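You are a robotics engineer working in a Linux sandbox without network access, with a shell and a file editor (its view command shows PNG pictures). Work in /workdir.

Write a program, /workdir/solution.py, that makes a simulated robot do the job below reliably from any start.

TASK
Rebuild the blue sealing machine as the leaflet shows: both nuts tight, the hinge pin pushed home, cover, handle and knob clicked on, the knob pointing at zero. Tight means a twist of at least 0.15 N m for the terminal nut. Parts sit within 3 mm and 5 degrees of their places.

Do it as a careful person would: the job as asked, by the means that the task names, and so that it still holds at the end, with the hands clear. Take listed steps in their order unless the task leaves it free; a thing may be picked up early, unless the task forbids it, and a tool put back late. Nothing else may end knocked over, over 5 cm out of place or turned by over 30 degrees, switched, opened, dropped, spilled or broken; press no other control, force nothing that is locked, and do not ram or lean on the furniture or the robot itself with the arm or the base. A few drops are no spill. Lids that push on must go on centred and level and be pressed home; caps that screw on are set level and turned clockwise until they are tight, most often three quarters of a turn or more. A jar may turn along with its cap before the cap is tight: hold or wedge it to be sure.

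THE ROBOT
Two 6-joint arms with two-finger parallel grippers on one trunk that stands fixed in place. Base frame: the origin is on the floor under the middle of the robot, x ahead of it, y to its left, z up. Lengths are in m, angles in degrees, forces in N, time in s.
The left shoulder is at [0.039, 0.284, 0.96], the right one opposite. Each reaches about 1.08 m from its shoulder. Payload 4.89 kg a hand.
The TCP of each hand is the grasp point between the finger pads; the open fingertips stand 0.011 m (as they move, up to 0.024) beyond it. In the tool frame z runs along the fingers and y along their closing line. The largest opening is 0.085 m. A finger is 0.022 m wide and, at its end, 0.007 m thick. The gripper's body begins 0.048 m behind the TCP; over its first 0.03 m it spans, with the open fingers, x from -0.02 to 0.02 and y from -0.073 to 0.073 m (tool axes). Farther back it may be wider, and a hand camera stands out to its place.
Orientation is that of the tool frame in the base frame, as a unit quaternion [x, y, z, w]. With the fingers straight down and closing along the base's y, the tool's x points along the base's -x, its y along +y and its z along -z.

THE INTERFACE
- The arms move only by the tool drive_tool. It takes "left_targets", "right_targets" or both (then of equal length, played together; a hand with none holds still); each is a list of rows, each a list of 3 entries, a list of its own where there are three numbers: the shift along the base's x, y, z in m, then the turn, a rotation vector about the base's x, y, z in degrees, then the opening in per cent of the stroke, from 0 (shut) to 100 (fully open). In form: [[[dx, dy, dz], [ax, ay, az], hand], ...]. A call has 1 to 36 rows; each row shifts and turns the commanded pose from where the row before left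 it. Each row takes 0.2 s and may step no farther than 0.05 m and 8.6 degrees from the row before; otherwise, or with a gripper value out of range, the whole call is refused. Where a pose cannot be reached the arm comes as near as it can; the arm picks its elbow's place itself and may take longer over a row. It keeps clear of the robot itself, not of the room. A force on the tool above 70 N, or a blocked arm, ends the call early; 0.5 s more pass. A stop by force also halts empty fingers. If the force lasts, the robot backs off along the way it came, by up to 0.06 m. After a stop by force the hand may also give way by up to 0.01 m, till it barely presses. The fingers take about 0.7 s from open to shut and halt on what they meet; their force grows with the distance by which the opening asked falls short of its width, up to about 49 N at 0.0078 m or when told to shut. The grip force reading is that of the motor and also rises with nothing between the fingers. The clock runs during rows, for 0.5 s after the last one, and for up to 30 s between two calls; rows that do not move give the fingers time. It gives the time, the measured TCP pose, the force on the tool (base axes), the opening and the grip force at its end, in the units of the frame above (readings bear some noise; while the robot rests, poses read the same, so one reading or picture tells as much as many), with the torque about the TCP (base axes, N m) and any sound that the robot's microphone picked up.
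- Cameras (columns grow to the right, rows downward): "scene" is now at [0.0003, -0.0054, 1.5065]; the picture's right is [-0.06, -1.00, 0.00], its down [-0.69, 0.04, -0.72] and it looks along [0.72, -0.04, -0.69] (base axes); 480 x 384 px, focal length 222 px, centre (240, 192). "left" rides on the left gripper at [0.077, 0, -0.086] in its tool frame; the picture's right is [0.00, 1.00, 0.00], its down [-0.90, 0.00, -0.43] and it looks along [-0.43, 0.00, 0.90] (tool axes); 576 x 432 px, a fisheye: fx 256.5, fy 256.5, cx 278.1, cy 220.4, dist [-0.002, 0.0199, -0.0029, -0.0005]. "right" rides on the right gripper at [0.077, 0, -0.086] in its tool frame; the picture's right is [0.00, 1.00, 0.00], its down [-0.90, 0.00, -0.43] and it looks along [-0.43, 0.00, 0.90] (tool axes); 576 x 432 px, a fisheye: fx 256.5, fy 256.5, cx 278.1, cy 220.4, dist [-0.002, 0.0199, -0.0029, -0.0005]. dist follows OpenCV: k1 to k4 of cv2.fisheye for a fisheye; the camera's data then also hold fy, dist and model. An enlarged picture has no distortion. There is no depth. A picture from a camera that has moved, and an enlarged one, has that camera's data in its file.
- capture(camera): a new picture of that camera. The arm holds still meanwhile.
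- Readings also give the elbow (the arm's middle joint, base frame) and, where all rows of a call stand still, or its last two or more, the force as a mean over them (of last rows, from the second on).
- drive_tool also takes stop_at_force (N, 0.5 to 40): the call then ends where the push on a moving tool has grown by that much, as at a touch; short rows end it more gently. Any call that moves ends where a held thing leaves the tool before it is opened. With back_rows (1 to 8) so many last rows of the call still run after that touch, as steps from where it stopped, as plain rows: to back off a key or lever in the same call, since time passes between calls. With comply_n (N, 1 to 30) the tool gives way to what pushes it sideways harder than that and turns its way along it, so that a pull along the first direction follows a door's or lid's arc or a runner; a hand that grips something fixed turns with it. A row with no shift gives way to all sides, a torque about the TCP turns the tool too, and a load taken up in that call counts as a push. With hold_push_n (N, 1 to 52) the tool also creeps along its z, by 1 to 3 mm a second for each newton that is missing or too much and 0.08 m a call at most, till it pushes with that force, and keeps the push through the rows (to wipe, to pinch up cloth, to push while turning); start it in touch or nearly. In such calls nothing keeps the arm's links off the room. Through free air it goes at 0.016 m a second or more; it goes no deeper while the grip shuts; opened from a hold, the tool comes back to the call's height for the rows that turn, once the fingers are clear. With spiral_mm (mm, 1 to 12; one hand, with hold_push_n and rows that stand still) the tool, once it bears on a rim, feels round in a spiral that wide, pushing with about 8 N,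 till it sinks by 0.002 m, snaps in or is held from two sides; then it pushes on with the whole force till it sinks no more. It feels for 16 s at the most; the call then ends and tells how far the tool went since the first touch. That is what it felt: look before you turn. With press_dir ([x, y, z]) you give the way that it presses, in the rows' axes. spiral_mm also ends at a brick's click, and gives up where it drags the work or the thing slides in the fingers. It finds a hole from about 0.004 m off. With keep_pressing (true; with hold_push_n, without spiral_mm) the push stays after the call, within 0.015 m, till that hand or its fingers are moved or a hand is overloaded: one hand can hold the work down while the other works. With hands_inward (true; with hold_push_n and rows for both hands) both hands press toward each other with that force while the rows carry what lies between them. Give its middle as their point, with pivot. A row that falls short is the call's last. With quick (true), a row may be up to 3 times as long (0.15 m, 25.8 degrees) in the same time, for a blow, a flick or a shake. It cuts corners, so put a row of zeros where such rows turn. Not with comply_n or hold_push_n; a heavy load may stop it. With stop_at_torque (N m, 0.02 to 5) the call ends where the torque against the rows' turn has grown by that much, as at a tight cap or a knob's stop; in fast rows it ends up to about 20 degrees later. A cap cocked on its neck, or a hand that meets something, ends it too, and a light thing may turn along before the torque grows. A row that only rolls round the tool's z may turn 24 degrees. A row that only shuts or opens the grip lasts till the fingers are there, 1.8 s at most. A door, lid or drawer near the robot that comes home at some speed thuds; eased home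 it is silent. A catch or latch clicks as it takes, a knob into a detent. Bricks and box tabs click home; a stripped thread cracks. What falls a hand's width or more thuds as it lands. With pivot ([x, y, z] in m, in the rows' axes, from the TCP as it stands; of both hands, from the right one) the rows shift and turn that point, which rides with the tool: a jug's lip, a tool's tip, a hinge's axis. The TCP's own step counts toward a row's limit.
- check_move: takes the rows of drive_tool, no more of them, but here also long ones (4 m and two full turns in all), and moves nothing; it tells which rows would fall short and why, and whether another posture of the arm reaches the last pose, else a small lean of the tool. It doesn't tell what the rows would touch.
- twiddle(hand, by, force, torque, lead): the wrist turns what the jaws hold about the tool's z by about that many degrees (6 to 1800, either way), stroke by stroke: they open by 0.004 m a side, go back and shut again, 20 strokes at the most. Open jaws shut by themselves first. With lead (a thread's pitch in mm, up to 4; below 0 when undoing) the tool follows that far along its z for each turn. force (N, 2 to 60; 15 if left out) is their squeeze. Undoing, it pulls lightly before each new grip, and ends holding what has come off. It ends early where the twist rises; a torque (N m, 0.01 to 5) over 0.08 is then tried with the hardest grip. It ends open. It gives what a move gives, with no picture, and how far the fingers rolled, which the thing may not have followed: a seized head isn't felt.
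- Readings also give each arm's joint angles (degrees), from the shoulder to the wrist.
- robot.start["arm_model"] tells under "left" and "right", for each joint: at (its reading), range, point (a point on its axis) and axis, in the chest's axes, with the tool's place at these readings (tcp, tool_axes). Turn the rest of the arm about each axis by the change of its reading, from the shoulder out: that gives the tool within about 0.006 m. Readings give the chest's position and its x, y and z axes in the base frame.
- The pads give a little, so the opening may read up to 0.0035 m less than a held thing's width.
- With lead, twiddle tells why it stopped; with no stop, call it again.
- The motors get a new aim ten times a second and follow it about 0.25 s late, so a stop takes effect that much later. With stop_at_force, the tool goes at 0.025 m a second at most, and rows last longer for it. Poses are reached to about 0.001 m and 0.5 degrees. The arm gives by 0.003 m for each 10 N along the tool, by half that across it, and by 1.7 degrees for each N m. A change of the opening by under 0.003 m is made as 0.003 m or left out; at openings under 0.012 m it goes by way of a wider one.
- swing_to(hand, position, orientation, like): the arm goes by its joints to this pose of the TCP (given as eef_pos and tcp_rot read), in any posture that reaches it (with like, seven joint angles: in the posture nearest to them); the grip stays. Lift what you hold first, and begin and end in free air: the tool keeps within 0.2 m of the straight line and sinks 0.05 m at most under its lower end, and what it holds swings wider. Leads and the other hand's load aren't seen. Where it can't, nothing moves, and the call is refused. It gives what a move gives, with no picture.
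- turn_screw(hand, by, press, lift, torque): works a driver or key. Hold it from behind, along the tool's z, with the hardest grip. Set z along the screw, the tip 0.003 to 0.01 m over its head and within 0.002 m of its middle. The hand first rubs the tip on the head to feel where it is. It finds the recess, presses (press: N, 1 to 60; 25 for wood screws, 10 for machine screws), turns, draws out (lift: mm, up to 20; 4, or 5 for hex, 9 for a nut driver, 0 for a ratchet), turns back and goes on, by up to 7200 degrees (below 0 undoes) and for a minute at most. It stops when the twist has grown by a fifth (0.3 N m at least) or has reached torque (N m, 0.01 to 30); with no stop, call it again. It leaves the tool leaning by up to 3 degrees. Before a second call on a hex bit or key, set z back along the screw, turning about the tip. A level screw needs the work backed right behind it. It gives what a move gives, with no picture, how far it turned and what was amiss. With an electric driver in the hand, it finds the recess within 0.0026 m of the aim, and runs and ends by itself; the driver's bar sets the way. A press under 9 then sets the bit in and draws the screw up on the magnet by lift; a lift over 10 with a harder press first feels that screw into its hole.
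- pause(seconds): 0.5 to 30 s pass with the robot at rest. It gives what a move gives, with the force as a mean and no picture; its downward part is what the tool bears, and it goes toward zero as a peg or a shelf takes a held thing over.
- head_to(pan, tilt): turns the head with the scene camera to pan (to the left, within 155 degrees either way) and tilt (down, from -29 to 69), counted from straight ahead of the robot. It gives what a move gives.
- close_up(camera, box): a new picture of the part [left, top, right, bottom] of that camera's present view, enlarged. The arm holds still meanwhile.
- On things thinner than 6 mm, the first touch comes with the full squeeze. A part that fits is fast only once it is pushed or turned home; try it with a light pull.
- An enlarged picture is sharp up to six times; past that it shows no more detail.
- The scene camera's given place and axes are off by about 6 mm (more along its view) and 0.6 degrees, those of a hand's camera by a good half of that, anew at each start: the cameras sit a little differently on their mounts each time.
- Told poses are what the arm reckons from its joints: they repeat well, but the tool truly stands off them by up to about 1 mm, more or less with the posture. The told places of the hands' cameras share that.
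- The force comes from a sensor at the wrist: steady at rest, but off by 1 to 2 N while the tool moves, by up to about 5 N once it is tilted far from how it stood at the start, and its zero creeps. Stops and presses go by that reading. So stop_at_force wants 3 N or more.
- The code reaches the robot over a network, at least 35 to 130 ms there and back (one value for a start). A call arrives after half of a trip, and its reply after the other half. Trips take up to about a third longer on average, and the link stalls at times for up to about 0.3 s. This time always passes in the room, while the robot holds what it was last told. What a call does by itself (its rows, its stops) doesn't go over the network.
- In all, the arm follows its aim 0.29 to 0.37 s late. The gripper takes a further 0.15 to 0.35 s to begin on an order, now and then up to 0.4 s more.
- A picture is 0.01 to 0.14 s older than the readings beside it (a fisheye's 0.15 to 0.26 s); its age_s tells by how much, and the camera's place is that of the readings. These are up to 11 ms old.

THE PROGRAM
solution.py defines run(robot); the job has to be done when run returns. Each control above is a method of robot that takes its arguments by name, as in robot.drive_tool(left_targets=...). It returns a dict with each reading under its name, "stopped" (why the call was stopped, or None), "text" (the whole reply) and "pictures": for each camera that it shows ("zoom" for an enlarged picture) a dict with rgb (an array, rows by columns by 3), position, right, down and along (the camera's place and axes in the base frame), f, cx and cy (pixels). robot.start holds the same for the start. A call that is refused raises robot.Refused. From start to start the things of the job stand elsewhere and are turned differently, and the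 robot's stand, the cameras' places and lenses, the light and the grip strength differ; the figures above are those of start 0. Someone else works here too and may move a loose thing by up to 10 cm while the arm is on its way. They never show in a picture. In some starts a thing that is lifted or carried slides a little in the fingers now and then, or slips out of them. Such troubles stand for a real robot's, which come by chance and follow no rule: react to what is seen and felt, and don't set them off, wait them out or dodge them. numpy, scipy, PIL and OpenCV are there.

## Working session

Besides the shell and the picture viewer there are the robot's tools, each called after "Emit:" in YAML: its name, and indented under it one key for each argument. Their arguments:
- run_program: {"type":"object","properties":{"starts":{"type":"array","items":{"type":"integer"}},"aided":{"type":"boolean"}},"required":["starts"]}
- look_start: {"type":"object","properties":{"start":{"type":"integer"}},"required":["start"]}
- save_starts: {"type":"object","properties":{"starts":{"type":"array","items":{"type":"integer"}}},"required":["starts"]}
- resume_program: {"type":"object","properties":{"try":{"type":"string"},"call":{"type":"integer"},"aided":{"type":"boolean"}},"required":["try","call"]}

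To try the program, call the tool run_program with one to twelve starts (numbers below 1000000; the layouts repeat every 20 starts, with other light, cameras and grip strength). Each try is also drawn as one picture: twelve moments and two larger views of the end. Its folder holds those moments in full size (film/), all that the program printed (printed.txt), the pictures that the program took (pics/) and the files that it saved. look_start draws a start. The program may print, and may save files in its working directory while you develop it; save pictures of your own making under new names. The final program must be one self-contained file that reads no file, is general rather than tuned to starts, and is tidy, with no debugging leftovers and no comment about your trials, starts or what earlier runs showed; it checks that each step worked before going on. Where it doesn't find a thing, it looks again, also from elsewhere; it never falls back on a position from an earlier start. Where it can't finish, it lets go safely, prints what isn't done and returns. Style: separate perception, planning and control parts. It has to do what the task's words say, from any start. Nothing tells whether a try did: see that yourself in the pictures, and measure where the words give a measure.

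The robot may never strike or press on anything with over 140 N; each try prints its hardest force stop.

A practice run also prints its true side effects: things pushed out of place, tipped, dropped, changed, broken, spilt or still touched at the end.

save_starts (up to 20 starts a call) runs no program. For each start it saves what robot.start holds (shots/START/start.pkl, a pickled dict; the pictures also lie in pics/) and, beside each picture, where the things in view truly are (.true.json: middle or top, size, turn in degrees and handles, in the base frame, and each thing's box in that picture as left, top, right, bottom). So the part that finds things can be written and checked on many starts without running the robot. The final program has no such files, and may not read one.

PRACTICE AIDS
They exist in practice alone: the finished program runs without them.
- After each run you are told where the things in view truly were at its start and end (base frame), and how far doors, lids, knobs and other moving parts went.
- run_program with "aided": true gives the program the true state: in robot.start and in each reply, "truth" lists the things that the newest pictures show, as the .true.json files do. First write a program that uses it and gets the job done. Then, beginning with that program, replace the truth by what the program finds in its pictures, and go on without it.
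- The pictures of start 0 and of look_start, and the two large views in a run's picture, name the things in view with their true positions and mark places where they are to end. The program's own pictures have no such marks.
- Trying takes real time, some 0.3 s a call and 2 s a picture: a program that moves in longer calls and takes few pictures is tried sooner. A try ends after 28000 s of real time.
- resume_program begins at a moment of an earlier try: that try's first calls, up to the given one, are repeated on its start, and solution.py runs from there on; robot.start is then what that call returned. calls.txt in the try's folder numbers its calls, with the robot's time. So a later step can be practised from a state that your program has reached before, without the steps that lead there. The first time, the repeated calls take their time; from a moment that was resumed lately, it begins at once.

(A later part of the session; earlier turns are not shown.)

```bash
cd /workdir && cat src/a_geometry.py src/b_solids.py
```

```text
import copy
import itertools
from dataclasses import dataclass, field, replace

import cv2
import numpy as np
from scipy.spatial import cKDTree
from scipy.spatial.transform import Rotation

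MM = 0.001
HANDS = ("left", "right")
X, Y, Z = np.eye(3)


# ======================================================================
# Geometry: a pose is a 4 x 4 matrix, lengths are in m, angles in degrees
# ======================================================================

def unit(v):
    v = np.asarray(v, float)
    return v / np.maximum(np.linalg.norm(v, axis=-1, keepdims=True), 1e-12)


def pose(position=(0, 0, 0), rotation=None):
    matrix = np.eye(4)
    matrix[:3, 3] = position
    if rotation is not None:
        matrix[:3, :3] = rotation
    return matrix


def shift(x=0.0, y=0.0, z=0.0):
    return pose((x, y, z))


def turn(axis, degrees):
    return pose(rotation=cv2.Rodrigues(np.radians(degrees) * np.asarray(axis, float))[0])


def inverse(matrix):
    return pose(-matrix[:3, :3].T @ matrix[:3, 3], matrix[:3, :3].T)


def apply(matrix, points):
    return np.asarray(points, float) @ matrix[:3, :3].T + matrix[:3, 3]


def nudge(step):
    """The pose of a small step: a shift in m, then a rotation vector in radians."""
    return pose(step[:3], cv2.Rodrigues(np.asarray(step[3:], float))[0])


def step_of(matrix):
    """The reverse of nudge."""
    return np.r_[matrix[:3, 3], Rotation.from_matrix(matrix[:3, :3]).as_rotvec()]


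def apart(a, b):
    """The distance and the angle between two poses."""
    step = step_of(inverse(a) @ b)
    return np.linalg.norm(step[:3]), np.degrees(np.linalg.norm(step[3:]))


def heading(matrix):
    return np.degrees(np.arctan2(matrix[1, 0], matrix[0, 0]))


def level(matrix):
    """The upright pose with the same place and heading."""
    return pose(matrix[:3, 3]) @ turn(Z, heading(matrix))


def wrap(degrees):
    return (degrees + 180.0) % 360.0 - 180.0


def grid(*spans):
    """Every combination of the given values, a row each."""
    return np.array(list(itertools.product(*spans)), float)


def between(a, b, share):
    """The pose that share of the way from a to b."""
    return a @ nudge(share * step_of(inverse(a) @ b))


def moved(matrix, offset):
    """The same pose shifted along the base's axes."""
    return pose(offset) @ matrix


# ======================================================================
# Shapes: boxes and cylinders, their outlines and what a ray meets
# ======================================================================

@dataclass
class Solid:
    """A box, or a cylinder along its own z. Its edges count in a fit by their weight."""
    round: bool
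    at: np.ndarray
    half: np.ndarray
    paint: str
    bevel: float = 0.0
    weight: float = 1.0

    def placed(self, frame, weight=None):
        return Solid(self.round, frame @ self.at, self.half, self.paint, self.bevel,
                     self.weight if weight is None else weight)

    def distance(self, points):
        """Signed distance of points from the surface."""
        local = (points - self.at[:3, 3]) @ self.at[:3, :3]
        if self.round:
            out = np.stack([np.hypot(local[..., 0], local[..., 1]) - self.half[0],
                            np.abs(local[..., 2]) - self.half[2]], -1)
        else:
            out = np.abs(local) - self.half
        return np.linalg.norm(np.maximum(out, 0), axis=-1) + np.minimum(out.max(-1), 0)

    def hit(self, eye, rays):
        """How far each ray goes until it enters (inf if never), and the surface's normal there."""
        start = (eye - self.at[:3, 3]) @ self.at[:3, :3]
        way = rays @ self.at[:3, :3]
        way = np.where(np.abs(way) < 1e-9, 1e-9, way)
        middle, spread = -start / way, self.half / np.abs(way)
        near, far = middle - spread, middle + spread
        if self.round:
            a = way[:, 0] ** 2 + way[:, 1] ** 2
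            b = way[:, :2] @ start[:2]
            square = b * b - a * (start[:2] @ start[:2] - self.half[0] ** 2)
            root = np.sqrt(np.maximum(square, 0))
            near[:, :2] = np.where(square > 0, (-b - root) / a, np.inf)[:, None]
            far[:, :2] = ((-b + root) / a)[:, None]
        enter = near.max(1)
        met = (enter < far.min(1)) & (enter > 0)
        normals = np.eye(3)[near.argmax(1)]
        if self.round:
            wall = met & (normals[:, 2] == 0)
            normals[wall] = unit((start + enter[wall, None] * way[wall]) * (X + Y))
        return np.where(met, enter, np.inf), normals @ self.at[:3, :3].T

    def edges(self, eye, spacing):
        """Points, with tangents, on the edges that face the eye."""
        eye = (eye - self.at[:3, 3]) @ self.at[:3, :3]
        core = self.half - self.bevel
        lines = []
        if self.round:
            count = int(np.clip(2 * np.pi * core[0] / spacing, 20, 90))
            angle = (np.arange(count) + 0.5) * 2 * np.pi / count
            out = np.c_[np.cos(angle), np.sin(angle), 0 * angle]
            for sign in (-1, 1):
                lines.append((out * core[0] + sign * core[2] * Z, np.cross(Z, out), out, sign * Z + 0 * out))
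            away = np.hypot(eye[0], eye[1])
            if away > self.half[0] and core[2] > MM:
                along = _spaced(core[2], spacing)[:, None] * Z
                for sign in (-1, 1):
                    angle = np.arctan2(eye[1], eye[0]) + sign * np.arccos(self.half[0] / away)
                    sides = [np.array([np.cos(angle + a), np.sin(angle + a), 0]) + 0 * along for a in (-0.5, 0, 0.5)]
                    lines.append((along + sides[1] * core[0], Z + 0 * along, sides[0], sides[2]))
        else:
            for k, (a, b, c) in enumerate(((X, Y, Z), (Y, Z, X), (Z, X, Y))):
                along = _spaced(core[k], spacing)[:, None] * a
                for s, t in itertools.product((-1, 1), repeat=2):
                    lines.append((along + (s * b + t * c) * core, a + 0 * along, s * b + 0 * along, t * c + 0 * along))
        points, tangents, first, second = (np.concatenate(column) for column in zip(*lines))
        sight = eye - points
        seen = [(face * sight).sum(1) > self.bevel for face in (first, second)]
        rim = seen[0] != seen[1]
        keep = rim | (seen[0] & seen[1] & (self.bevel < 0.8 * MM))
        corner = unit(first + second)
        side = unit(np.cross(tangents, sight))
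        side *= np.sign((side * corner).sum(1))[:, None]
        points = points + self.bevel * np.where(rim[:, None], side, corner)
        return apply(self.at, points[keep]), tangents[keep] @ self.at[:3, :3].T


def _spaced(half, spacing):
    count = int(np.clip(2 * half / spacing, 0 if half < MM else 2, 60))
    return ((np.arange(count) + 0.5) / max(count, 1) * 2 - 1) * half


def box(x, y, z, paint, bevel=0.0, weight=1.0):
    """A box from its spans in mm."""
    spans = np.array([x, y, z], float) * MM
    return Solid(False, pose(spans.mean(1)), np.abs(spans[:, 1] - spans[:, 0]) / 2, paint, bevel * MM, weight)


def post(x, y, z, diameter, paint, bevel=0.0, weight=1.0):
    """An upright cylinder, in mm."""
    half = np.array([diameter, diameter, z[1] - z[0]]) * MM / 2
    return Solid(True, shift(x * MM, y * MM, np.mean(z) * MM), half, paint, bevel * MM, weight)


def rod(x, y, z, diameter, paint, bevel=0.0, weight=1.0):
    """A cylinder that lies along y, in mm."""
    half = np.array([diameter, diameter, y[1] - y[0]]) * MM / 2
    return Solid(True, shift(x * MM, np.mean(y) * MM, z * MM) @ turn(X, -90), half, paint, bevel * MM, weight)


def placed(solids, frame, weight=None):
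    return [solid.placed(frame, weight) for solid in solids]


def corners_of(solids, margin=0.0):
    """The corners of the box round the solids."""
    signs = grid((-1, 1), (-1, 1), (-1, 1))
    points = np.concatenate([apply(solid.at, signs * solid.half) for solid in solids])
    return grid(*zip(points.min(0) - margin, points.max(0) + margin))


def cast(solids, eye, rays):
    """For each ray: the distance to the first solid, that solid's number (-1 for none) and its normal."""
    depth = np.full(len(rays), np.inf)
    index = np.full(len(rays), -1)
    face = np.zeros((len(rays), 3))
    for number, solid in enumerate(solids):
        reach, side = solid.hit(eye, rays)
        nearer = reach < depth - 1e-6
        depth[nearer], index[nearer], face[nearer] = reach[nearer], number, side[nearer]
    return depth, index, face


@dataclass
class Outline:
    """Visible edge points of a shape, in the shape's frame."""
    points: np.ndarray
    tangents: np.ndarray
    weights: np.ndarray
    owners: np.ndarray


def outline(solids, eye, spacing, others=()):
    """The edges of solids that the eye sees, where the others do not hide them."""
    rows = []
    for number, solid in enumerate(solids):
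        if solid.weight > 0:
            points, tangents = solid.edges(eye, spacing)
            rows.append((points, tangents, np.full(len(points), solid.weight), np.full(len(points), number)))
    points, tangents, weights, owners = (np.concatenate(column) for column in zip(*rows))
    sight = points - eye
    reach = np.linalg.norm(sight, axis=1)
    side = unit(np.cross(tangents, sight))
    scene = list(solids) + list(others)
    paints = np.array([solid.paint for solid in scene] + [""])
    (depth_a, solid_a, face_a), (depth_b, solid_b, face_b) = (
        cast(scene, eye, unit(sight + sign * 0.25 * MM * side)) for sign in (-1, 1))
    own = (solid_a == owners) | (solid_b == owners)
    hidden = ((solid_a != owners) & (depth_a < reach - MM)) | ((solid_b != owners) & (depth_b < reach - MM))
    level = np.abs(np.minimum(depth_a, 9) - np.minimum(depth_b, 9)) < 2 * MM
    flush = np.abs((face_a * face_b).sum(1)) > 0.95
    seam = (paints[solid_a] == paints[solid_b]) & flush & level & (solid_a != solid_b)
    keep = own & ~hidden & ~seam
    return Outline(points[keep], tangents[keep], weights[keep], owners[keep])
```

```bash
cd /workdir && cat src/c_models.py
```

```text
# ======================================================================
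# Models of the machine, its parts, their rests and the gripper (in mm)
# The body's x runs toward the hinge, its y from the dial to the back.
# ======================================================================

DECK, LINE, MIDDLE = 49.15, 16.1, -27.0
STUDS = (-110.0, 56.0)
SHAFT = (-30.0, -30.9)
HINGE = (109.9, 92.5)
CHEEK = 19.6
PEGS = (-104.6, -68.6)
SIDES = (-1, 1)


def span(centre, near, far, side=1):
    return centre + side * near, centre + side * far


def spot(x, y, z):
    return shift(x * MM, y * MM, z * MM)


BODY = [
    box((-134.4, 134.4), (-54.5, 54.5), (3.5, DECK), "blue", 3.0, 0.3),
    *(box(span(MIDDLE, -63.5, 63.5), span(LINE, 8.46, 10.55, s), (DECK, DECK + 4), "steel") for s in SIDES),
    *(box(span(MIDDLE, 61.4, 63.5, s), span(LINE, -8.46, 8.46), (DECK, DECK + 4), "steel") for s in SIDES),
    *(post(x, LINE, (DECK, DECK + 12.1), 16.0, "white") for x in STUDS),
    *(post(x, LINE, (DECK, DECK + 29.3), 4.9, "brass", 1.2) for x in STUDS),
    post(*SHAFT, (DECK - 2, DECK + 8.8), 5.8, "steel"),
    *(box((97.0, 128.8), span(LINE, 13.56, CHEEK, s), (DECK - 2, 103.0), "blue", 0.5) for s in SIDES),
    box((97.0, 127.8), span(LINE, -13.56, 13.56), (DECK - 2, 82.6), "blue", 0.5),
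    box((124.0, 127.8), span(LINE, -13.56, 13.56), (80.0, 92.4), "blue", 0.5),
    *(rod(HINGE[0], span(LINE, CHEEK - 0.05, CHEEK + 0.05, s), HINGE[1], 6.8, "hole", 0, 0.5) for s in SIDES),
]

KNOB = [
    post(0, 0, (0.3, 8.6), 24.0, "white", 0.8),
    post(0, 0, (6.0, 16.1), 23.3, "white", 1.2),
    box((-1.27, 1.27), (-10.9, -0.9), (16.1, 16.3), "black"),
]

BAR = [box((-59.9, 59.9), (-7, 7), (0, 11.9), "cream", 0.5)]

STRIP = [
    box((-74, 74), (-2.5, 2.5), (0.3, 1.1), "steel"),
    *(box(span(0, 74, 92, s), (-7.9, 7.9), (0.2, 3.85), "brass", 0.3) for s in SIDES),
    *(post(83 * s, 0, (3.85, 3.9), 6.5, "hole") for s in SIDES),
]

NUT = [
    post(0, 0, (4.1, 12.3), 23.3, "black", 0.5),
    post(0, 0, (0, 4.1), 14.0, "black", 0.3, 0.0),
    post(0, 0, (12.3, 12.35), 5.8, "hole", 0, 0.5),
]

COVER = [
    box((-57.9, 57.9), (-13.4, 13.4), (14.3, 15.9), "tan", 0.3),
    *(box((-57.9, 57.9), span(0, 11.2, 13.4, s), (0, 14.3), "tan", 0.3) for s in SIDES),
]

ARM = [
    box((-121.5, 100.7), (-12.83, 12.83), (18.4, 35.9), "blue", 1.5),
    box((100.7, 120.0), (-12.95, 12.95), (18.4, 35.9), "blue", 0.3),
    box((-81.4, 35.4), (-10.9, 10.9), (6.5, 18.4), "steel", 0.3),
    box((-81.4, 35.4), (-10.8, 10.8), (0.2, 6.5), "red", 0.3),
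    *(post(x, 0, (33, 41.0), 6.9, "steel") for x in PEGS),
    *(rod(110, span(0, 12.9, 13.0, s), 27.35, 6.7, "hole") for s in SIDES),
]

PIN = [
    rod(0, (-32.0, -13.7), 0, 16.0, "red", 1.5),
    rod(0, (-16.0, 27.5), 0, 6.0, "steel"),
    rod(0, (27.5, 32.0), 0, 2.5, "steel", 1.0, 0.0),
]

HANDLE = [
    box((-33.7, 33.7), (-17.6, 17.6), (5.8, 15.0), "black", 2.5),
    box((-33.9, 33.9), (-17.95, 17.95), (0, 5.8), "black", 0.5),
]

STRIP_REST = [
    box((-75, 75), (-20, 20), (0, 4.2), "tan", 0.3),
    *(box(span(0, 45, 55, s), (-20, 20), (4.2, 15.6), "tan", 0.3) for s in SIDES),
]

PIN_REST = [
    box((-20, 20), (-37.5, 37.5), (0, 5.3), "tan", 0.3),
    *(box(span(0, 3, 12, s), span(y, -4, 4), (5.3, 26.6), "tan", 0.3) for s in SIDES for y in (-6, 22)),
]

# The leaflet stands like a tent. Its frame lies under the middle of its front edge, with y to the back.
LEAFLET = [
    box((-210, 210), (0, 3), (0, 306), "white").placed(turn(X, -30)),
    box((-210, 210), (-3, 0), (0, 268), "white", 0, 0.0).placed(spot(0, 190, 0) @ turn(X, 8)),
]
WALL = [box((-2000, 2000), (205, 600), (-500, 2000), "white")]

FULL_GAP = 0.0853
FINGERS_DOWN = turn(Y, 180)


def fingertip(gap):
    """How far the fingertips stand beyond the TCP; their links swing on an arc."""
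    return np.sqrt(0.0575 ** 2 - (0.037 - (FULL_GAP - gap) / 2) ** 2) - 0.0327


def finger_pads(gap):
    """The two pads with their round corners, in the tool's frame."""
    inner, tip, solids = gap / 2 / MM, fingertip(gap) / MM, []
    for s in SIDES:
        for near, far, paint in ((0, 1.5, "black"), (1.5, 6.6, "grey")):
            y = sorted(span(0, inner + near, inner + far, s))
            solids += [box((-11, 11), y, (tip - 37.2, tip - 5.3), paint),
                       box((-5.7, 5.7), y, (tip - 6.3, tip), paint),
                       *(rod(5.7 * t, y, tip - 5.3, 10.6, paint) for t in SIDES)]
    return solids


def finger_links(gap):
    """Rough bounds of what carries the pads, in the tool's frame."""
    inner, tip = gap / 2 / MM, fingertip(gap) / MM
    solids = [box((-24, 28), (-75, 75), (-130, -66), "black")]
    for s in SIDES:
        solids += [box((-8.5, 8.5), span(0, inner + 6.6, inner + 15, s), (tip - 45, tip - 9), "black"),
                   box((-13, 13), span(0, inner + 2.2, inner + 34, s), (tip - 60, tip - 39), "black"),
                   box((-20, 20), span(0, min(inner, 4 + inner / 2) + 2, inner + 42, s), (-80, tip - 57), "black")]
    return solids


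def gripper_blinds(gap):
    """What the gripper hides from a camera, with a little to spare."""
    inner, tip = gap / 2 / MM, fingertip(gap) / MM
    pads = [box((-11.6, 11.6), span(0, inner + 0.2, inner + 7.6, s), (tip - 38, tip + 0.3), "black") for s in SIDES]
    return pads + finger_links(gap)


def hand_spheres(gap):
    """Spheres (x, y, z, radius) round the hand and its camera, in the tool's frame."""
    inner, tip = gap / 2 / MM, fingertip(gap) / MM
    spheres = [(0, 0, -66, 22), (0, 0, -110, 50), (0, 0, -150, 52), (0, 0, -195, 58),
               (82, 0, -92, 30), (52, 0, -110, 28), (-44, 0, -102, 28)]
    for s in SIDES:
        spheres += [(x, s * (inner + 3.3), tip - 3.3, 3.3) for x in (-6.7, 0, 6.7)]
        spheres += [(x, s * (inner + 3.3), tip - z, 3.3) for x in (-7.7, 0, 7.7) for z in (8, 14, 21, 28, 35)]
        spheres += [(x, s * (inner + 9), tip - z, 6) for x in (-3, 3) for z in (17, 27, 37)]
        spheres += [(0, s * (inner + 16), tip - 50, 14), (0, s * 27, -66, 22), (0, s * 53, -68, 22)]
    return np.array(spheres) * MM


@dataclass
class Grip:
    """One way to take a part: its width there, the lowest height of the fingertips, and where the pads may lie (mm)."""
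    width: float
    floor: float
    yaws: tuple = (0,)
    spots: tuple = ((0, 0),)
    lean: float = 40
    cost: float = 0.0


@dataclass
class Part:
    """A part and how it goes into the machine. Lengths are in mm.

    alike lists the turns that leave it the same, and probes are its mating features. It goes
    in along way for depth, to its seat changed by poise, and may stop short of that by slack.
    """
    name: str
    solids: list
    seat: np.ndarray
    alike: list
    grips: list
    probes: tuple
    depth: float
    slack: float = 2.8
    clicks: bool = False
    round: bool = False
    way: tuple = (0, 0, -1)
    poise: np.ndarray = field(default_factory=pose)
    rest: list = field(default_factory=list)
    raised: float = 0.0


def along_x(*places):
    return tuple((x, 0) for x in places)


ALL_ROUND = tuple(range(0, 360, 15))
ONE_WAY = [pose()]
EITHER_END = [pose(), turn(Z, 180)]
ARM_SEAT = spot(HINGE[0] - 110, LINE, HINGE[1] - 27.35)
HANDLE_ON_ARM = spot(np.mean(PEGS), 0, 35.9)
PITCH, FREE_TURNS = 0.8, 5.0

PARTS = {part.name: part for part in (
    Part("knob", KNOB, spot(*SHAFT, DECK), ONE_WAY, [Grip(24, 3, ALL_ROUND)], ((0, 0, 5),), 9,
         clicks=True, round=True),
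    Part("bar", BAR, spot(MIDDLE, LINE, DECK), EITHER_END, [Grip(14, 5, spots=along_x(0, -20, 20))],
         ((55, 0, 0), (-55, 0, 0)), 4, 2.0),
    Part("strip", STRIP, spot(MIDDLE, LINE, DECK + 12), EITHER_END,
         [Grip(5, -2.5, spots=along_x(0, -14, 14, -27, 27), lean=30)], ((83, 0, 0), (-83, 0, 0)), 17.5, 6.0,
         rest=STRIP_REST, raised=15.9),
    *(Part(name, NUT, spot(x, LINE, DECK + 16), [turn(Z, a) for a in ALL_ROUND], [Grip(23.3, 2.5)], ((0, 0, 3),),
           9.5, 3.0, round=True, poise=spot(0, 0, PITCH * FREE_TURNS))
      for name, x in zip(("first nut", "second nut"), STUDS)),
    Part("cover", COVER, spot(MIDDLE, LINE, DECK + 0.1), EITHER_END, [Grip(26.8, 4, spots=along_x(0, -15, 15))],
         ((55, 0, 0), (-55, 0, 0)), 13.5, clicks=True),
    Part("arm", ARM, ARM_SEAT, ONE_WAY,
         [Grip(25.7, 19, (180,), along_x(15, 0, 30, -15)), Grip(25.7, 19, (0,), along_x(15, 0, 30, -15), cost=1.5)],
         ((112, 0, 27),), 23.5, 8.0, way=(1, 0, 0), poise=spot(110, 0, 31) @ turn(Y, 5) @ spot(-110, 0, -27)),
    Part("pin", PIN, spot(HINGE[0], LINE - CHEEK + 13.7, HINGE[1]), [turn(Y, a) for a in (0, -10, 10, -20, 20)],
         [Grip(16, -7.5, (90,), ((0, -26.5), (0, -30))), Grip(16, -7.5, (270,), ((0, -26.5), (0, -30)), cost=1.0)],
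         ((0, 30, 0), (0, -20, 0)), 45.7, way=(0, 1, 0), rest=PIN_REST, raised=25.2),
    Part("handle", HANDLE, ARM_SEAT @ HANDLE_ON_ARM, EITHER_END,
         [Grip(35.9, 3, spots=along_x(0, -10, 10)), Grip(67.8, 3, (90,), cost=2.0)], ((18, 0, 0), (-18, 0, 0)), 6,
         clicks=True),
)}
```

```bash
cd /workdir && cat src/d_fit.py src/e_find.py
```

```text
# ======================================================================
# Perception: pictures, and the fit of a shape's edges to them
# ======================================================================

class View:
    """A picture with its camera's pose, and the solids that may stand in front of what is sought."""

    def __init__(self, picture, correction=None, blinds=()):
        self.rgb = np.asarray(picture["rgb"])
        axes = np.c_[picture["right"], picture["down"], picture["along"]]
        self.told = pose(picture["position"], Rotation.from_matrix(axes).as_matrix())
        self.camera = self.told if correction is None else self.told @ correction
        self.focal = float(picture["f"])
        self.centre = np.array([picture["cx"], picture["cy"]], float)
        self.lens = picture.get("dist") if picture.get("model") == "fisheye" else None
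        self.size = np.array(self.rgb.shape[1::-1])
        self.blinds = list(blinds)
        self._tones = {}

    @property
    def eye(self):
        return self.camera[:3, 3]

    def behind(self, blinds):
        """The same picture with other solids standing in it."""
        view = copy.copy(self)
        view.blinds = list(blinds)
        return view

    def project(self, points):
        return project(self.camera, self.focal, self.centre, self.lens, points)

    def shows(self, pixels, margin=2):
        inside = ((pixels > margin) & (pixels < self.size - 1 - margin)).all(-1)
        return inside if self.lens is None else inside & (((pixels - self.centre) ** 2).sum(-1) < 1.15 * self.focal ** 2)

    def pixel_size(self, point):
        return np.linalg.norm(point - self.eye) / self.focal

    def tones(self, blur):
        """Lightness and two colour channels, scaled so that shade counts less than paint."""
        if blur not in self._tones:
            light = cv2.GaussianBlur(self.rgb.astype(np.float32), (0, 0), blur) + 25
            mix = np.array([[0.33, 0.34, 0.33], [0.8, 0.0, -0.8], [-0.5, 1.0, -0.5]], np.float32)
            self._tones[blur] = cv2.transform(light, mix)
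        return self._tones[blur]


def project(camera, focal, centre, lens, points):
    local = (np.asarray(points) - camera[:3, 3]) @ camera[:3, :3]
    if lens is None:
        return local[..., :2] / np.maximum(local[..., 2:], 1e-4) * focal + centre - 0.5
    radius = np.maximum(np.linalg.norm(local[..., :2], axis=-1, keepdims=True), 1e-9)
    angle = np.arctan2(radius, local[..., 2:])
    bent = angle * (1 + sum(k * angle ** (2 * n + 2) for n, k in enumerate(lens)))
    return local[..., :2] / radius * bent * focal + centre - 0.5


def sample(image, pixels):
    """The image's values at an array of pixel positions."""
    flat = np.asarray(pixels, np.float32).reshape(-1, 2)
    width = 4096
    grid = np.resize(flat, (-(-len(flat) // width), width, 2))
    values = cv2.remap(image, grid, None, cv2.INTER_LINEAR, borderMode=cv2.BORDER_REPLICATE)
    return values.reshape((-1,) + image.shape[2:])[:len(flat)].reshape(pixels.shape[:-1] + image.shape[2:])


@dataclass
class Matches:
    """Edge points of a shape, each paired with the edge found across it in one view."""
    view: View
    points: np.ndarray
    normals: np.ndarray
    found: np.ndarray
    weights: np.ndarray
    worth: np.ndarray
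    owners: np.ndarray

    def errors(self, at):
        """How far each point lies from its found edge, in pixels."""
        return ((self.view.project(apply(at, self.points)) - self.found) * self.normals).sum(1)

    def slopes(self, at):
        """The errors' change for a step of the shape in its own frame."""
        errors = self.errors(at)
        return np.stack([(self.errors(at @ nudge(step)) - errors) / 1e-5 for step in np.eye(6) * 1e-5], 1)


def seen_outline(view, solids, at, spacing=7):
    """A shape's outline in a view, with the pixels of its points and their normals there."""
    back = inverse(at)
    edges = outline(solids, apply(back, view.eye), spacing * view.pixel_size(at[:3, 3]), placed(view.blinds, back))
    pixels = view.project(apply(at, edges.points))
    along = unit(view.project(apply(at, edges.points + 1e-4 * edges.tangents)) - pixels)
    return edges, pixels, np.c_[-along[:, 1], along[:, 0]]


def match_edges(view, solids, at, reach):
    """Look across every visible edge point, as far as reach (m), for an edge in the picture."""
    edges, pixels, normals = seen_outline(view, solids, at)
    inside = view.shows(pixels, 4)
    pixels, normals = pixels[inside], normals[inside]
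    span = float(np.clip(reach / view.pixel_size(at[:3, 3]), 2.5, 40))
    offsets = np.arange(-np.ceil(span) - 2, np.ceil(span) + 3)
    along = np.c_[normals[:, 1], -normals[:, 0]]
    line = pixels[:, None] + offsets[:, None] * normals[:, None]
    if not len(line):
        return Matches(view, edges.points[:0], normals, pixels, np.zeros(0), np.zeros(0), edges.owners[:0])
    tones = view.tones(0.8 if span < 8 else 1.4)
    profile = sum(sample(tones, line + slide * along[:, None]) for slide in (-2, 0, 2)) / 3
    rise = np.linalg.norm(profile[:, 2:] - profile[:, :-2], axis=2) / 2
    before, here, after = rise[:, :-2], rise[:, 1:-1], rise[:, 2:]
    offsets, contrast = offsets[2:-2], here / profile[:, 2:-2, 0]
    merit = np.where((here >= before) & (here > after), np.sqrt(contrast), 0) * np.exp(-(offsets / span) ** 2)
    pick = np.arange(len(line)), merit.argmax(1)
    bend = np.minimum(before[pick] - 2 * here[pick] + after[pick], -1e-9)
    across = offsets[pick[1]] + np.clip(0.5 * (before[pick] - after[pick]) / bend, -0.5, 0.5)
    clarity = np.clip((contrast[pick] - 0.008) / 0.02, 0, 1) * (merit[pick] > 0)
    worth = edges.weights[inside]
    return Matches(view, edges.points[inside], normals, pixels + across[:, None] * normals,
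                   clarity * worth, worth, edges.owners[inside])


@dataclass
class Fit:
    """A fitted pose, the share of the outline that was found in place, and the pose's information matrix."""
    at: np.ndarray
    support: float
    count: float
    information: np.ndarray


def spread(shifts, turns):
    """The information matrix of a pose known to these deviations (mm, degrees) in its own frame."""
    deviations = np.r_[np.broadcast_to(shifts, 3) * MM, np.radians(np.broadcast_to(turns, 3))]
    return np.diag(1 / deviations ** 2)


def fit_shape(sights, start, belief, reaches, expected=None):
    """Move a shape until its edges lie on those of the pictures.

    sights pairs each view with the solids that it shows, belief ties the shape to
    its expected pose, and reaches (mm) tell how far each round looks for edges.
    """
    at, expected = start, start if expected is None else expected
    information, support, count = belief, 0.0, 0.0
    for reach in np.array(reaches) * MM:
        batches = [match_edges(view, solids, at, reach) for view, solids in sights]
        for narrowing in (1.0, 0.7, 0.5, 0.4):
            information = belief.copy()
            pull = belief @ step_of(inverse(at) @ expected)
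            support = count = 0.0
            for matches in batches:
                pixel = matches.view.pixel_size(at[:3, 3])
                scale = max(narrowing * reach / pixel, 1.2)
                errors, slopes = matches.errors(at), matches.slopes(at)
                weights = matches.weights * np.maximum(1 - (errors / (1.6 * scale)) ** 2, 0) ** 2
                support += weights.sum()
                count += matches.worth.sum()
                weights = weights / scale ** 2
                information += slopes.T @ (slopes * weights[:, None])
                pull -= slopes.T @ (errors * weights)
            at = at @ nudge(np.linalg.solve(information, pull))
    return Fit(at, support / max(count, 1e-9), count, information)


def trial_steps(shifts, turns, grain, size):
    """Poses all over these ranges (mm, degrees), so close that a shape of that size (mm) moves a grain between them."""
    gaps = np.r_[[grain] * 3, [np.degrees(grain / size)] * 3]
    ranges = np.r_[shifts, turns]
    table = grid(*(np.linspace(-far, far, 2 * int(np.ceil(far / gap)) + 1) for far, gap in zip(ranges, gaps)))
    steps = np.tile(np.eye(4), (len(table), 1, 1))
    steps[:, :3, 3] = table[:, :3] * MM
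    steps[:, :3, :3] = Rotation.from_rotvec(table[:, 3:], degrees=True).as_matrix()
    return steps


def scan(sights, start, steps, grain, keep):
    """Try steps from a pose, and return the few unlike poses at which the outline stands out most."""
    poses = start @ steps
    scores = np.zeros(len(poses))
    for view, solids in sights:
        width = float(np.clip(0.6 * grain * MM / view.pixel_size(start[:3, 3]), 1.0, 6.0))
        edges, pixels, normals = seen_outline(view, solids, start, 14)
        inside = view.shows(pixels, -20)
        if not inside.any():
            continue
        across = width * normals[inside]
        pixels = view.project(edges.points[inside] @ poses[:, :3, :3].transpose(0, 2, 1) + poses[:, None, :3, 3])
        tones = view.tones(round(0.7 * width, 1))
        outer, inner = sample(tones, pixels + across), sample(tones, pixels - across)
        contrast = 2 * np.linalg.norm(outer - inner, axis=2) / (outer + inner)[..., 0]
        scores += (np.tanh(contrast / 0.15) * view.shows(pixels)) @ edges.weights[inside]
    corners, best = corners_of(sights[0][1]), []
    for at in poses[np.argsort(-scores)[:300]]:
        if all(np.abs(apply(at, corners) - apply(other, corners)).max() > 1.9 * grain * MM for other in best):
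            best.append(at)
        if len(best) == keep:
            break
    return best


def locate(sights, guess, belief, shifts, turns=(0, 0, 0), grain=1.0, keep=3):
    """The best fit of a shape within these ranges (mm, degrees, in its own frame) of a guess."""
    size = np.abs(corners_of(sights[0][1])).max() / MM
    starts = scan(sights, guess, trial_steps(shifts, turns, grain, size), grain, keep)
    reaches = np.geomspace(1.5 * grain, 0.35 * grain, 4)
    fits = [fit_shape(sights, at, belief, reaches, guess) for at in starts]
    return max(fits, key=lambda fit: fit.support * np.sqrt(fit.count))


# ======================================================================
# Perception: the search for things on the table
# ======================================================================

# Each paint against the bare table: the logarithms of lightness, of red to green and of blue to green.
PAINTS = {
    "blue": (-0.3, -0.48, 0.47), "white": (0.3, 0, 0), "cream": (0.25, 0.04, -0.09), "tan": (-0.38, 0.28, -0.35),
    "black": (-1.05, 0, 0), "red": (-0.45, 1.1, -0.15), "brass": (-0.35, 0.23, -0.95), "steel": (-0.1, 0, 0),
    "hole": (-0.8, 0, 0),
}
CHART_HEIGHT = 10 * MM
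ON_TABLE = spread((15, 15, 2), (0.2, 0.2, 10))


def cells_round(centre, radius, cell):
    steps = np.arange(-round(radius / cell), round(radius / cell) + 1) * cell
    return centre + np.stack(np.meshgrid(steps, steps, [0.0], indexing="ij"), -1)[:, :, 0]


def telling(tints):
    """Tints scaled by how much they tell: light shade tells nothing, and what is brighter than the table much."""
    lightness = 2.2 * np.maximum(tints[..., :1], 0) + 1.2 * np.minimum(tints[..., :1] + 0.25, 0)
    return np.concatenate([lightness, 1.6 * tints[..., 1:]], -1).astype(np.float32)


def bare_table(tints, seen, cell):
    """The table's own tint at each cell: one hue all over, and a lightness that varies slowly."""
    hue = np.zeros(2)
    for width in (0.25, 0.12, 0.06):
        plain = seen & (np.linalg.norm(tints[..., 1:] - hue, axis=-1) < width)
        hue = np.median(tints[plain][:, 1:], axis=0) if plain.any() else hue
    lightness, counted = tints[..., 0], plain
    for width in (0.4, 0.3, 0.5):
        total, share = (cv2.GaussianBlur((values * counted).astype(np.float32), (0, 0), 0.035 / cell)
                        for values in (lightness, 1.0))
        local = np.where(share > 1e-3, total / np.maximum(share, 1e-3), lightness)
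        counted = plain & (np.abs(lightness - local) < width)
    filled = np.clip(40 * np.where(counted, lightness, local), 0, 255).round().astype(np.uint8)
    local = cv2.medianBlur(filled, 2 * int(0.035 / cell) + 1) / 40
    return np.dstack([local, np.broadcast_to(hue, local.shape + (2,))])


class Chart:
    """Pictures from one place, laid flat over the table, in tints that are nought where it is bare or hidden."""

    def __init__(self, views, centre, radius, cell=3.5 * MM):
        self.views, self.centre, self.cell, self.eye = views, centre, cell, views[0].eye
        self.cells = cells_round(centre + CHART_HEIGHT * Z, radius, cell)
        light = np.zeros(self.cells.shape, np.float32)
        self.seen = np.zeros(light.shape[:2], bool)
        for view in views:
            pixels = view.project(self.cells)
            inside = view.shows(pixels)
            blur = max(0.3 * cell / view.pixel_size(centre), 0.5)
            light[inside] = sample(cv2.GaussianBlur(view.rgb, (0, 0), blur), pixels)[inside]
            self.seen |= inside
        self.seen &= ~self.covered(views[0].blinds)
        red, green, blue = np.log(light + 8).transpose(2, 0, 1)
        tints = np.dstack([(red + green + blue) / 3, red - green, blue - green])
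        self.tints = telling(tints - bare_table(tints, self.seen, cell)) * self.seen[..., None]

    def covered(self, solids):
        """Which cells the solids hide."""
        coarse = self.cells[::2, ::2]
        hit = cast(solids, self.eye, unit(coarse.reshape(-1, 3) - self.eye))[1].reshape(coarse.shape[:2]) >= 0
        return cv2.dilate(cv2.resize(hit.astype(np.uint8), self.seen.shape), np.ones((3, 3))) > 0

    def stamp(self, solids, at, middle):
        """How a shape would look in the cells round a middle, and the cells that it and a rim of table take."""
        shape = placed([solid for solid in solids if np.median(solid.half) > self.cell / 2], at)
        corners = corners_of(shape) - self.eye
        shadow = self.eye + corners * (middle[2] - self.eye[2]) / corners[:, 2:]
        cells = cells_round(middle, min(np.abs(shadow - middle).max(), 0.3) + 4 * self.cell, self.cell)
        _, index, faces = cast(shape, self.eye, unit(cells.reshape(-1, 3) - self.eye))
        tints = np.array([PAINTS[solid.paint] for solid in shape] + [(0, 0, 0)], np.float32)[index]
        tints[:, 0] -= np.where(index >= 0, 0.5 * (1 - np.abs(faces[:, 2])), 0)
        taken = cv2.dilate((index >= 0).reshape(cells.shape[:2]).astype(np.float32), np.ones((7, 7)))
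        return telling(cv2.GaussianBlur(tints.reshape(cells.shape), (0, 0), 0.6)), taken

    def shares(self, tints, solids, at):
        """For each cell, the share of a shape's tints that is found when it is shifted from its own cell to there."""
        stamp, taken = self.stamp(solids, at, self.cells[self.cell_of(at)])
        padded = cv2.copyMakeBorder(tints, *[len(stamp) // 2] * 4, cv2.BORDER_CONSTANT)
        gain = 2 * cv2.matchTemplate(padded, stamp, cv2.TM_CCORR)
        return (gain - cv2.matchTemplate((padded ** 2).sum(2), taken, cv2.TM_CCORR)) / (stamp ** 2).sum()

    def cell_of(self, at):
        index = np.round((at[:2, 3] - self.cells[0, 0, :2]) / self.cell).astype(int)
        return tuple(np.clip(index, 0, len(self.cells) - 1))

    def likely_places(self, tints, solids, yaws, count):
        """The poses at which a shape explains the tints best."""
        shares = np.array([self.shares(tints, solids, pose(self.centre) @ turn(Z, yaw)) for yaw in yaws])
        best, places = shares.max(0), []
        while len(places) < count and best.max() > 0.1:
            row, column = np.unravel_index(best.argmax(), best.shape)
            cell = self.cells[row, column]
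            places.append(pose(cell - CHART_HEIGHT * Z) @ turn(Z, yaws[shares[:, row, column].argmax()]))
            near = apply(inverse(places[-1]), self.cells)[..., :2]
            best[(np.abs(near) < np.abs(corners_of(solids)[:, :2]).max(0) + 8 * MM).all(-1)] = -np.inf
        return places

    def seek(self, solids, period, known=()):
        """The pose of a shape that stands on the table among the known solids, or None.

        period is the turn after which the shape looks the same again.
        """
        tints = self.tints * ~self.covered(known)[..., None]
        size = np.abs(corners_of(solids)[:, :2]).max()
        small = size < 15 * MM
        step = 40 if small else np.degrees(2.5 * self.cell / size)
        shifts, grain = (3.5 * self.cell / MM,) * 2 + (0,), 0.6 * self.cell / MM
        best, best_merit = None, 1.1
        for at in self.likely_places(tints, solids, [0] if small else np.arange(0, period, step), 8):
            corners = apply(at, corners_of(solids))
            sights = [(view, solids) for view in self.views if view.shows(view.project(corners)).any()]
            if not sights or best_merit > 1.4:
                continue
            fit = max((locate(sights, at @ turn(Z, yaw), ON_TABLE, shifts, (0, 0, 0.7 * step), grain)
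                       for yaw in range(0, period, step if small else 180)), key=lambda fit: fit.support)
            merit = fit.support + self.shares(tints, solids, fit.at)[self.cell_of(fit.at)]
            MERIT(fit, merit)
            if fit.support > 0.45 and merit > best_merit:
                best, best_merit = level(fit.at), merit
        return best

    def clutter(self, known):
        """The cells that show something dark or coloured which the known solids do not explain."""
        strange = (np.linalg.norm(self.tints[..., 1:], axis=-1) > 0.3) | (self.tints[..., 0] < -0.8)
        strange = cv2.erode((strange & ~self.covered(known)).astype(np.uint8), np.ones((3, 3))) > 0
        return self.cells[::3, ::3][strange[::3, ::3]]


def fit_body(views, guess):
    """The body's pose, and so the table's height, from close pictures taken afar."""
    sights, belief = [(view, BODY) for view in views], spread((20, 20, 30), (0.2, 0.2, 5))
    rough = max((locate(sights, guess @ turn(Z, yaw), belief, (27, 27, 0), (0, 0, 6), grain=3, keep=4)
                 for yaw in (0, 180)), key=lambda fit: fit.support)
    return locate(sights, rough.at, belief, (6, 6, 0), (0, 0, 2), grain=1.5)


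def find_leaflet(views, body):
    """The leaflet's pose behind the body, as the robot sees it."""
    back = body if body[:3, 1] @ body[:3, 3] > 0 else body @ turn(Z, 180)
    sights = [(view.behind(placed(BODY, body)), LEAFLET) for view in views]
    belief = spread((100, 50, 2), (0.3, 0.2, 10))
    rough = locate(sights[:1], back @ spot(0, 110, 0), belief, (180, 60, 0), (0, 0, 18), grain=7, keep=10)
    return level(locate(sights, rough.at, belief, (60, 30, 0), (0, 0, 4), grain=4, keep=6).at)


@dataclass
class World:
    """What is known of the things: poses in the base frame, but those of fitted parts in the body's."""
    body: np.ndarray = None
    leaflet: np.ndarray = None
    loose: dict = field(default_factory=dict)
    rests: dict = field(default_factory=dict)
    fitted: dict = field(default_factory=dict)
    clutter: np.ndarray = field(default_factory=lambda: np.zeros((0, 3)))
    trodden: list = field(default_factory=list)

    @property
    def table(self):
        return self.body[2, 3]

    def fittings(self, but=None):
        return [solid for name, at in self.fitted.items() if name != but
                for solid in placed(PARTS[name].solids, self.body @ at)]

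    def machine(self, but=None):
        return placed(BODY, self.body) + self.fittings(but)

    def lying(self, but=None):
        """The loose parts and the rests."""
        parts = [placed(PARTS[name].solids, at) for name, at in self.loose.items() if name != but]
        rests = [placed(PARTS[name].rest, at) for name, at in self.rests.items() if name != but]
        return [solid for solids in parts + rests for solid in solids]

    def standing(self):
        """The tall things, which hide the table behind them."""
        return self.machine() + placed(LEAFLET, self.leaflet)

    def find(self, part, chart):
        """Seek a part in a chart, on its rest or on the bare table, and note where it lies."""
        period = 360 if part.rest is PIN_REST else 360 // len(part.alike)
        raised = spot(0, 0, part.raised)
        at = chart.seek(part.rest + placed(part.solids, raised), period, self.lying(but=part.name))
        if at is not None:
            self.loose[part.name] = at @ raised
            self.trodden.append(at[:3, 3])
            if part.rest:
                self.rests[part.name] = at
        return at is not None
```

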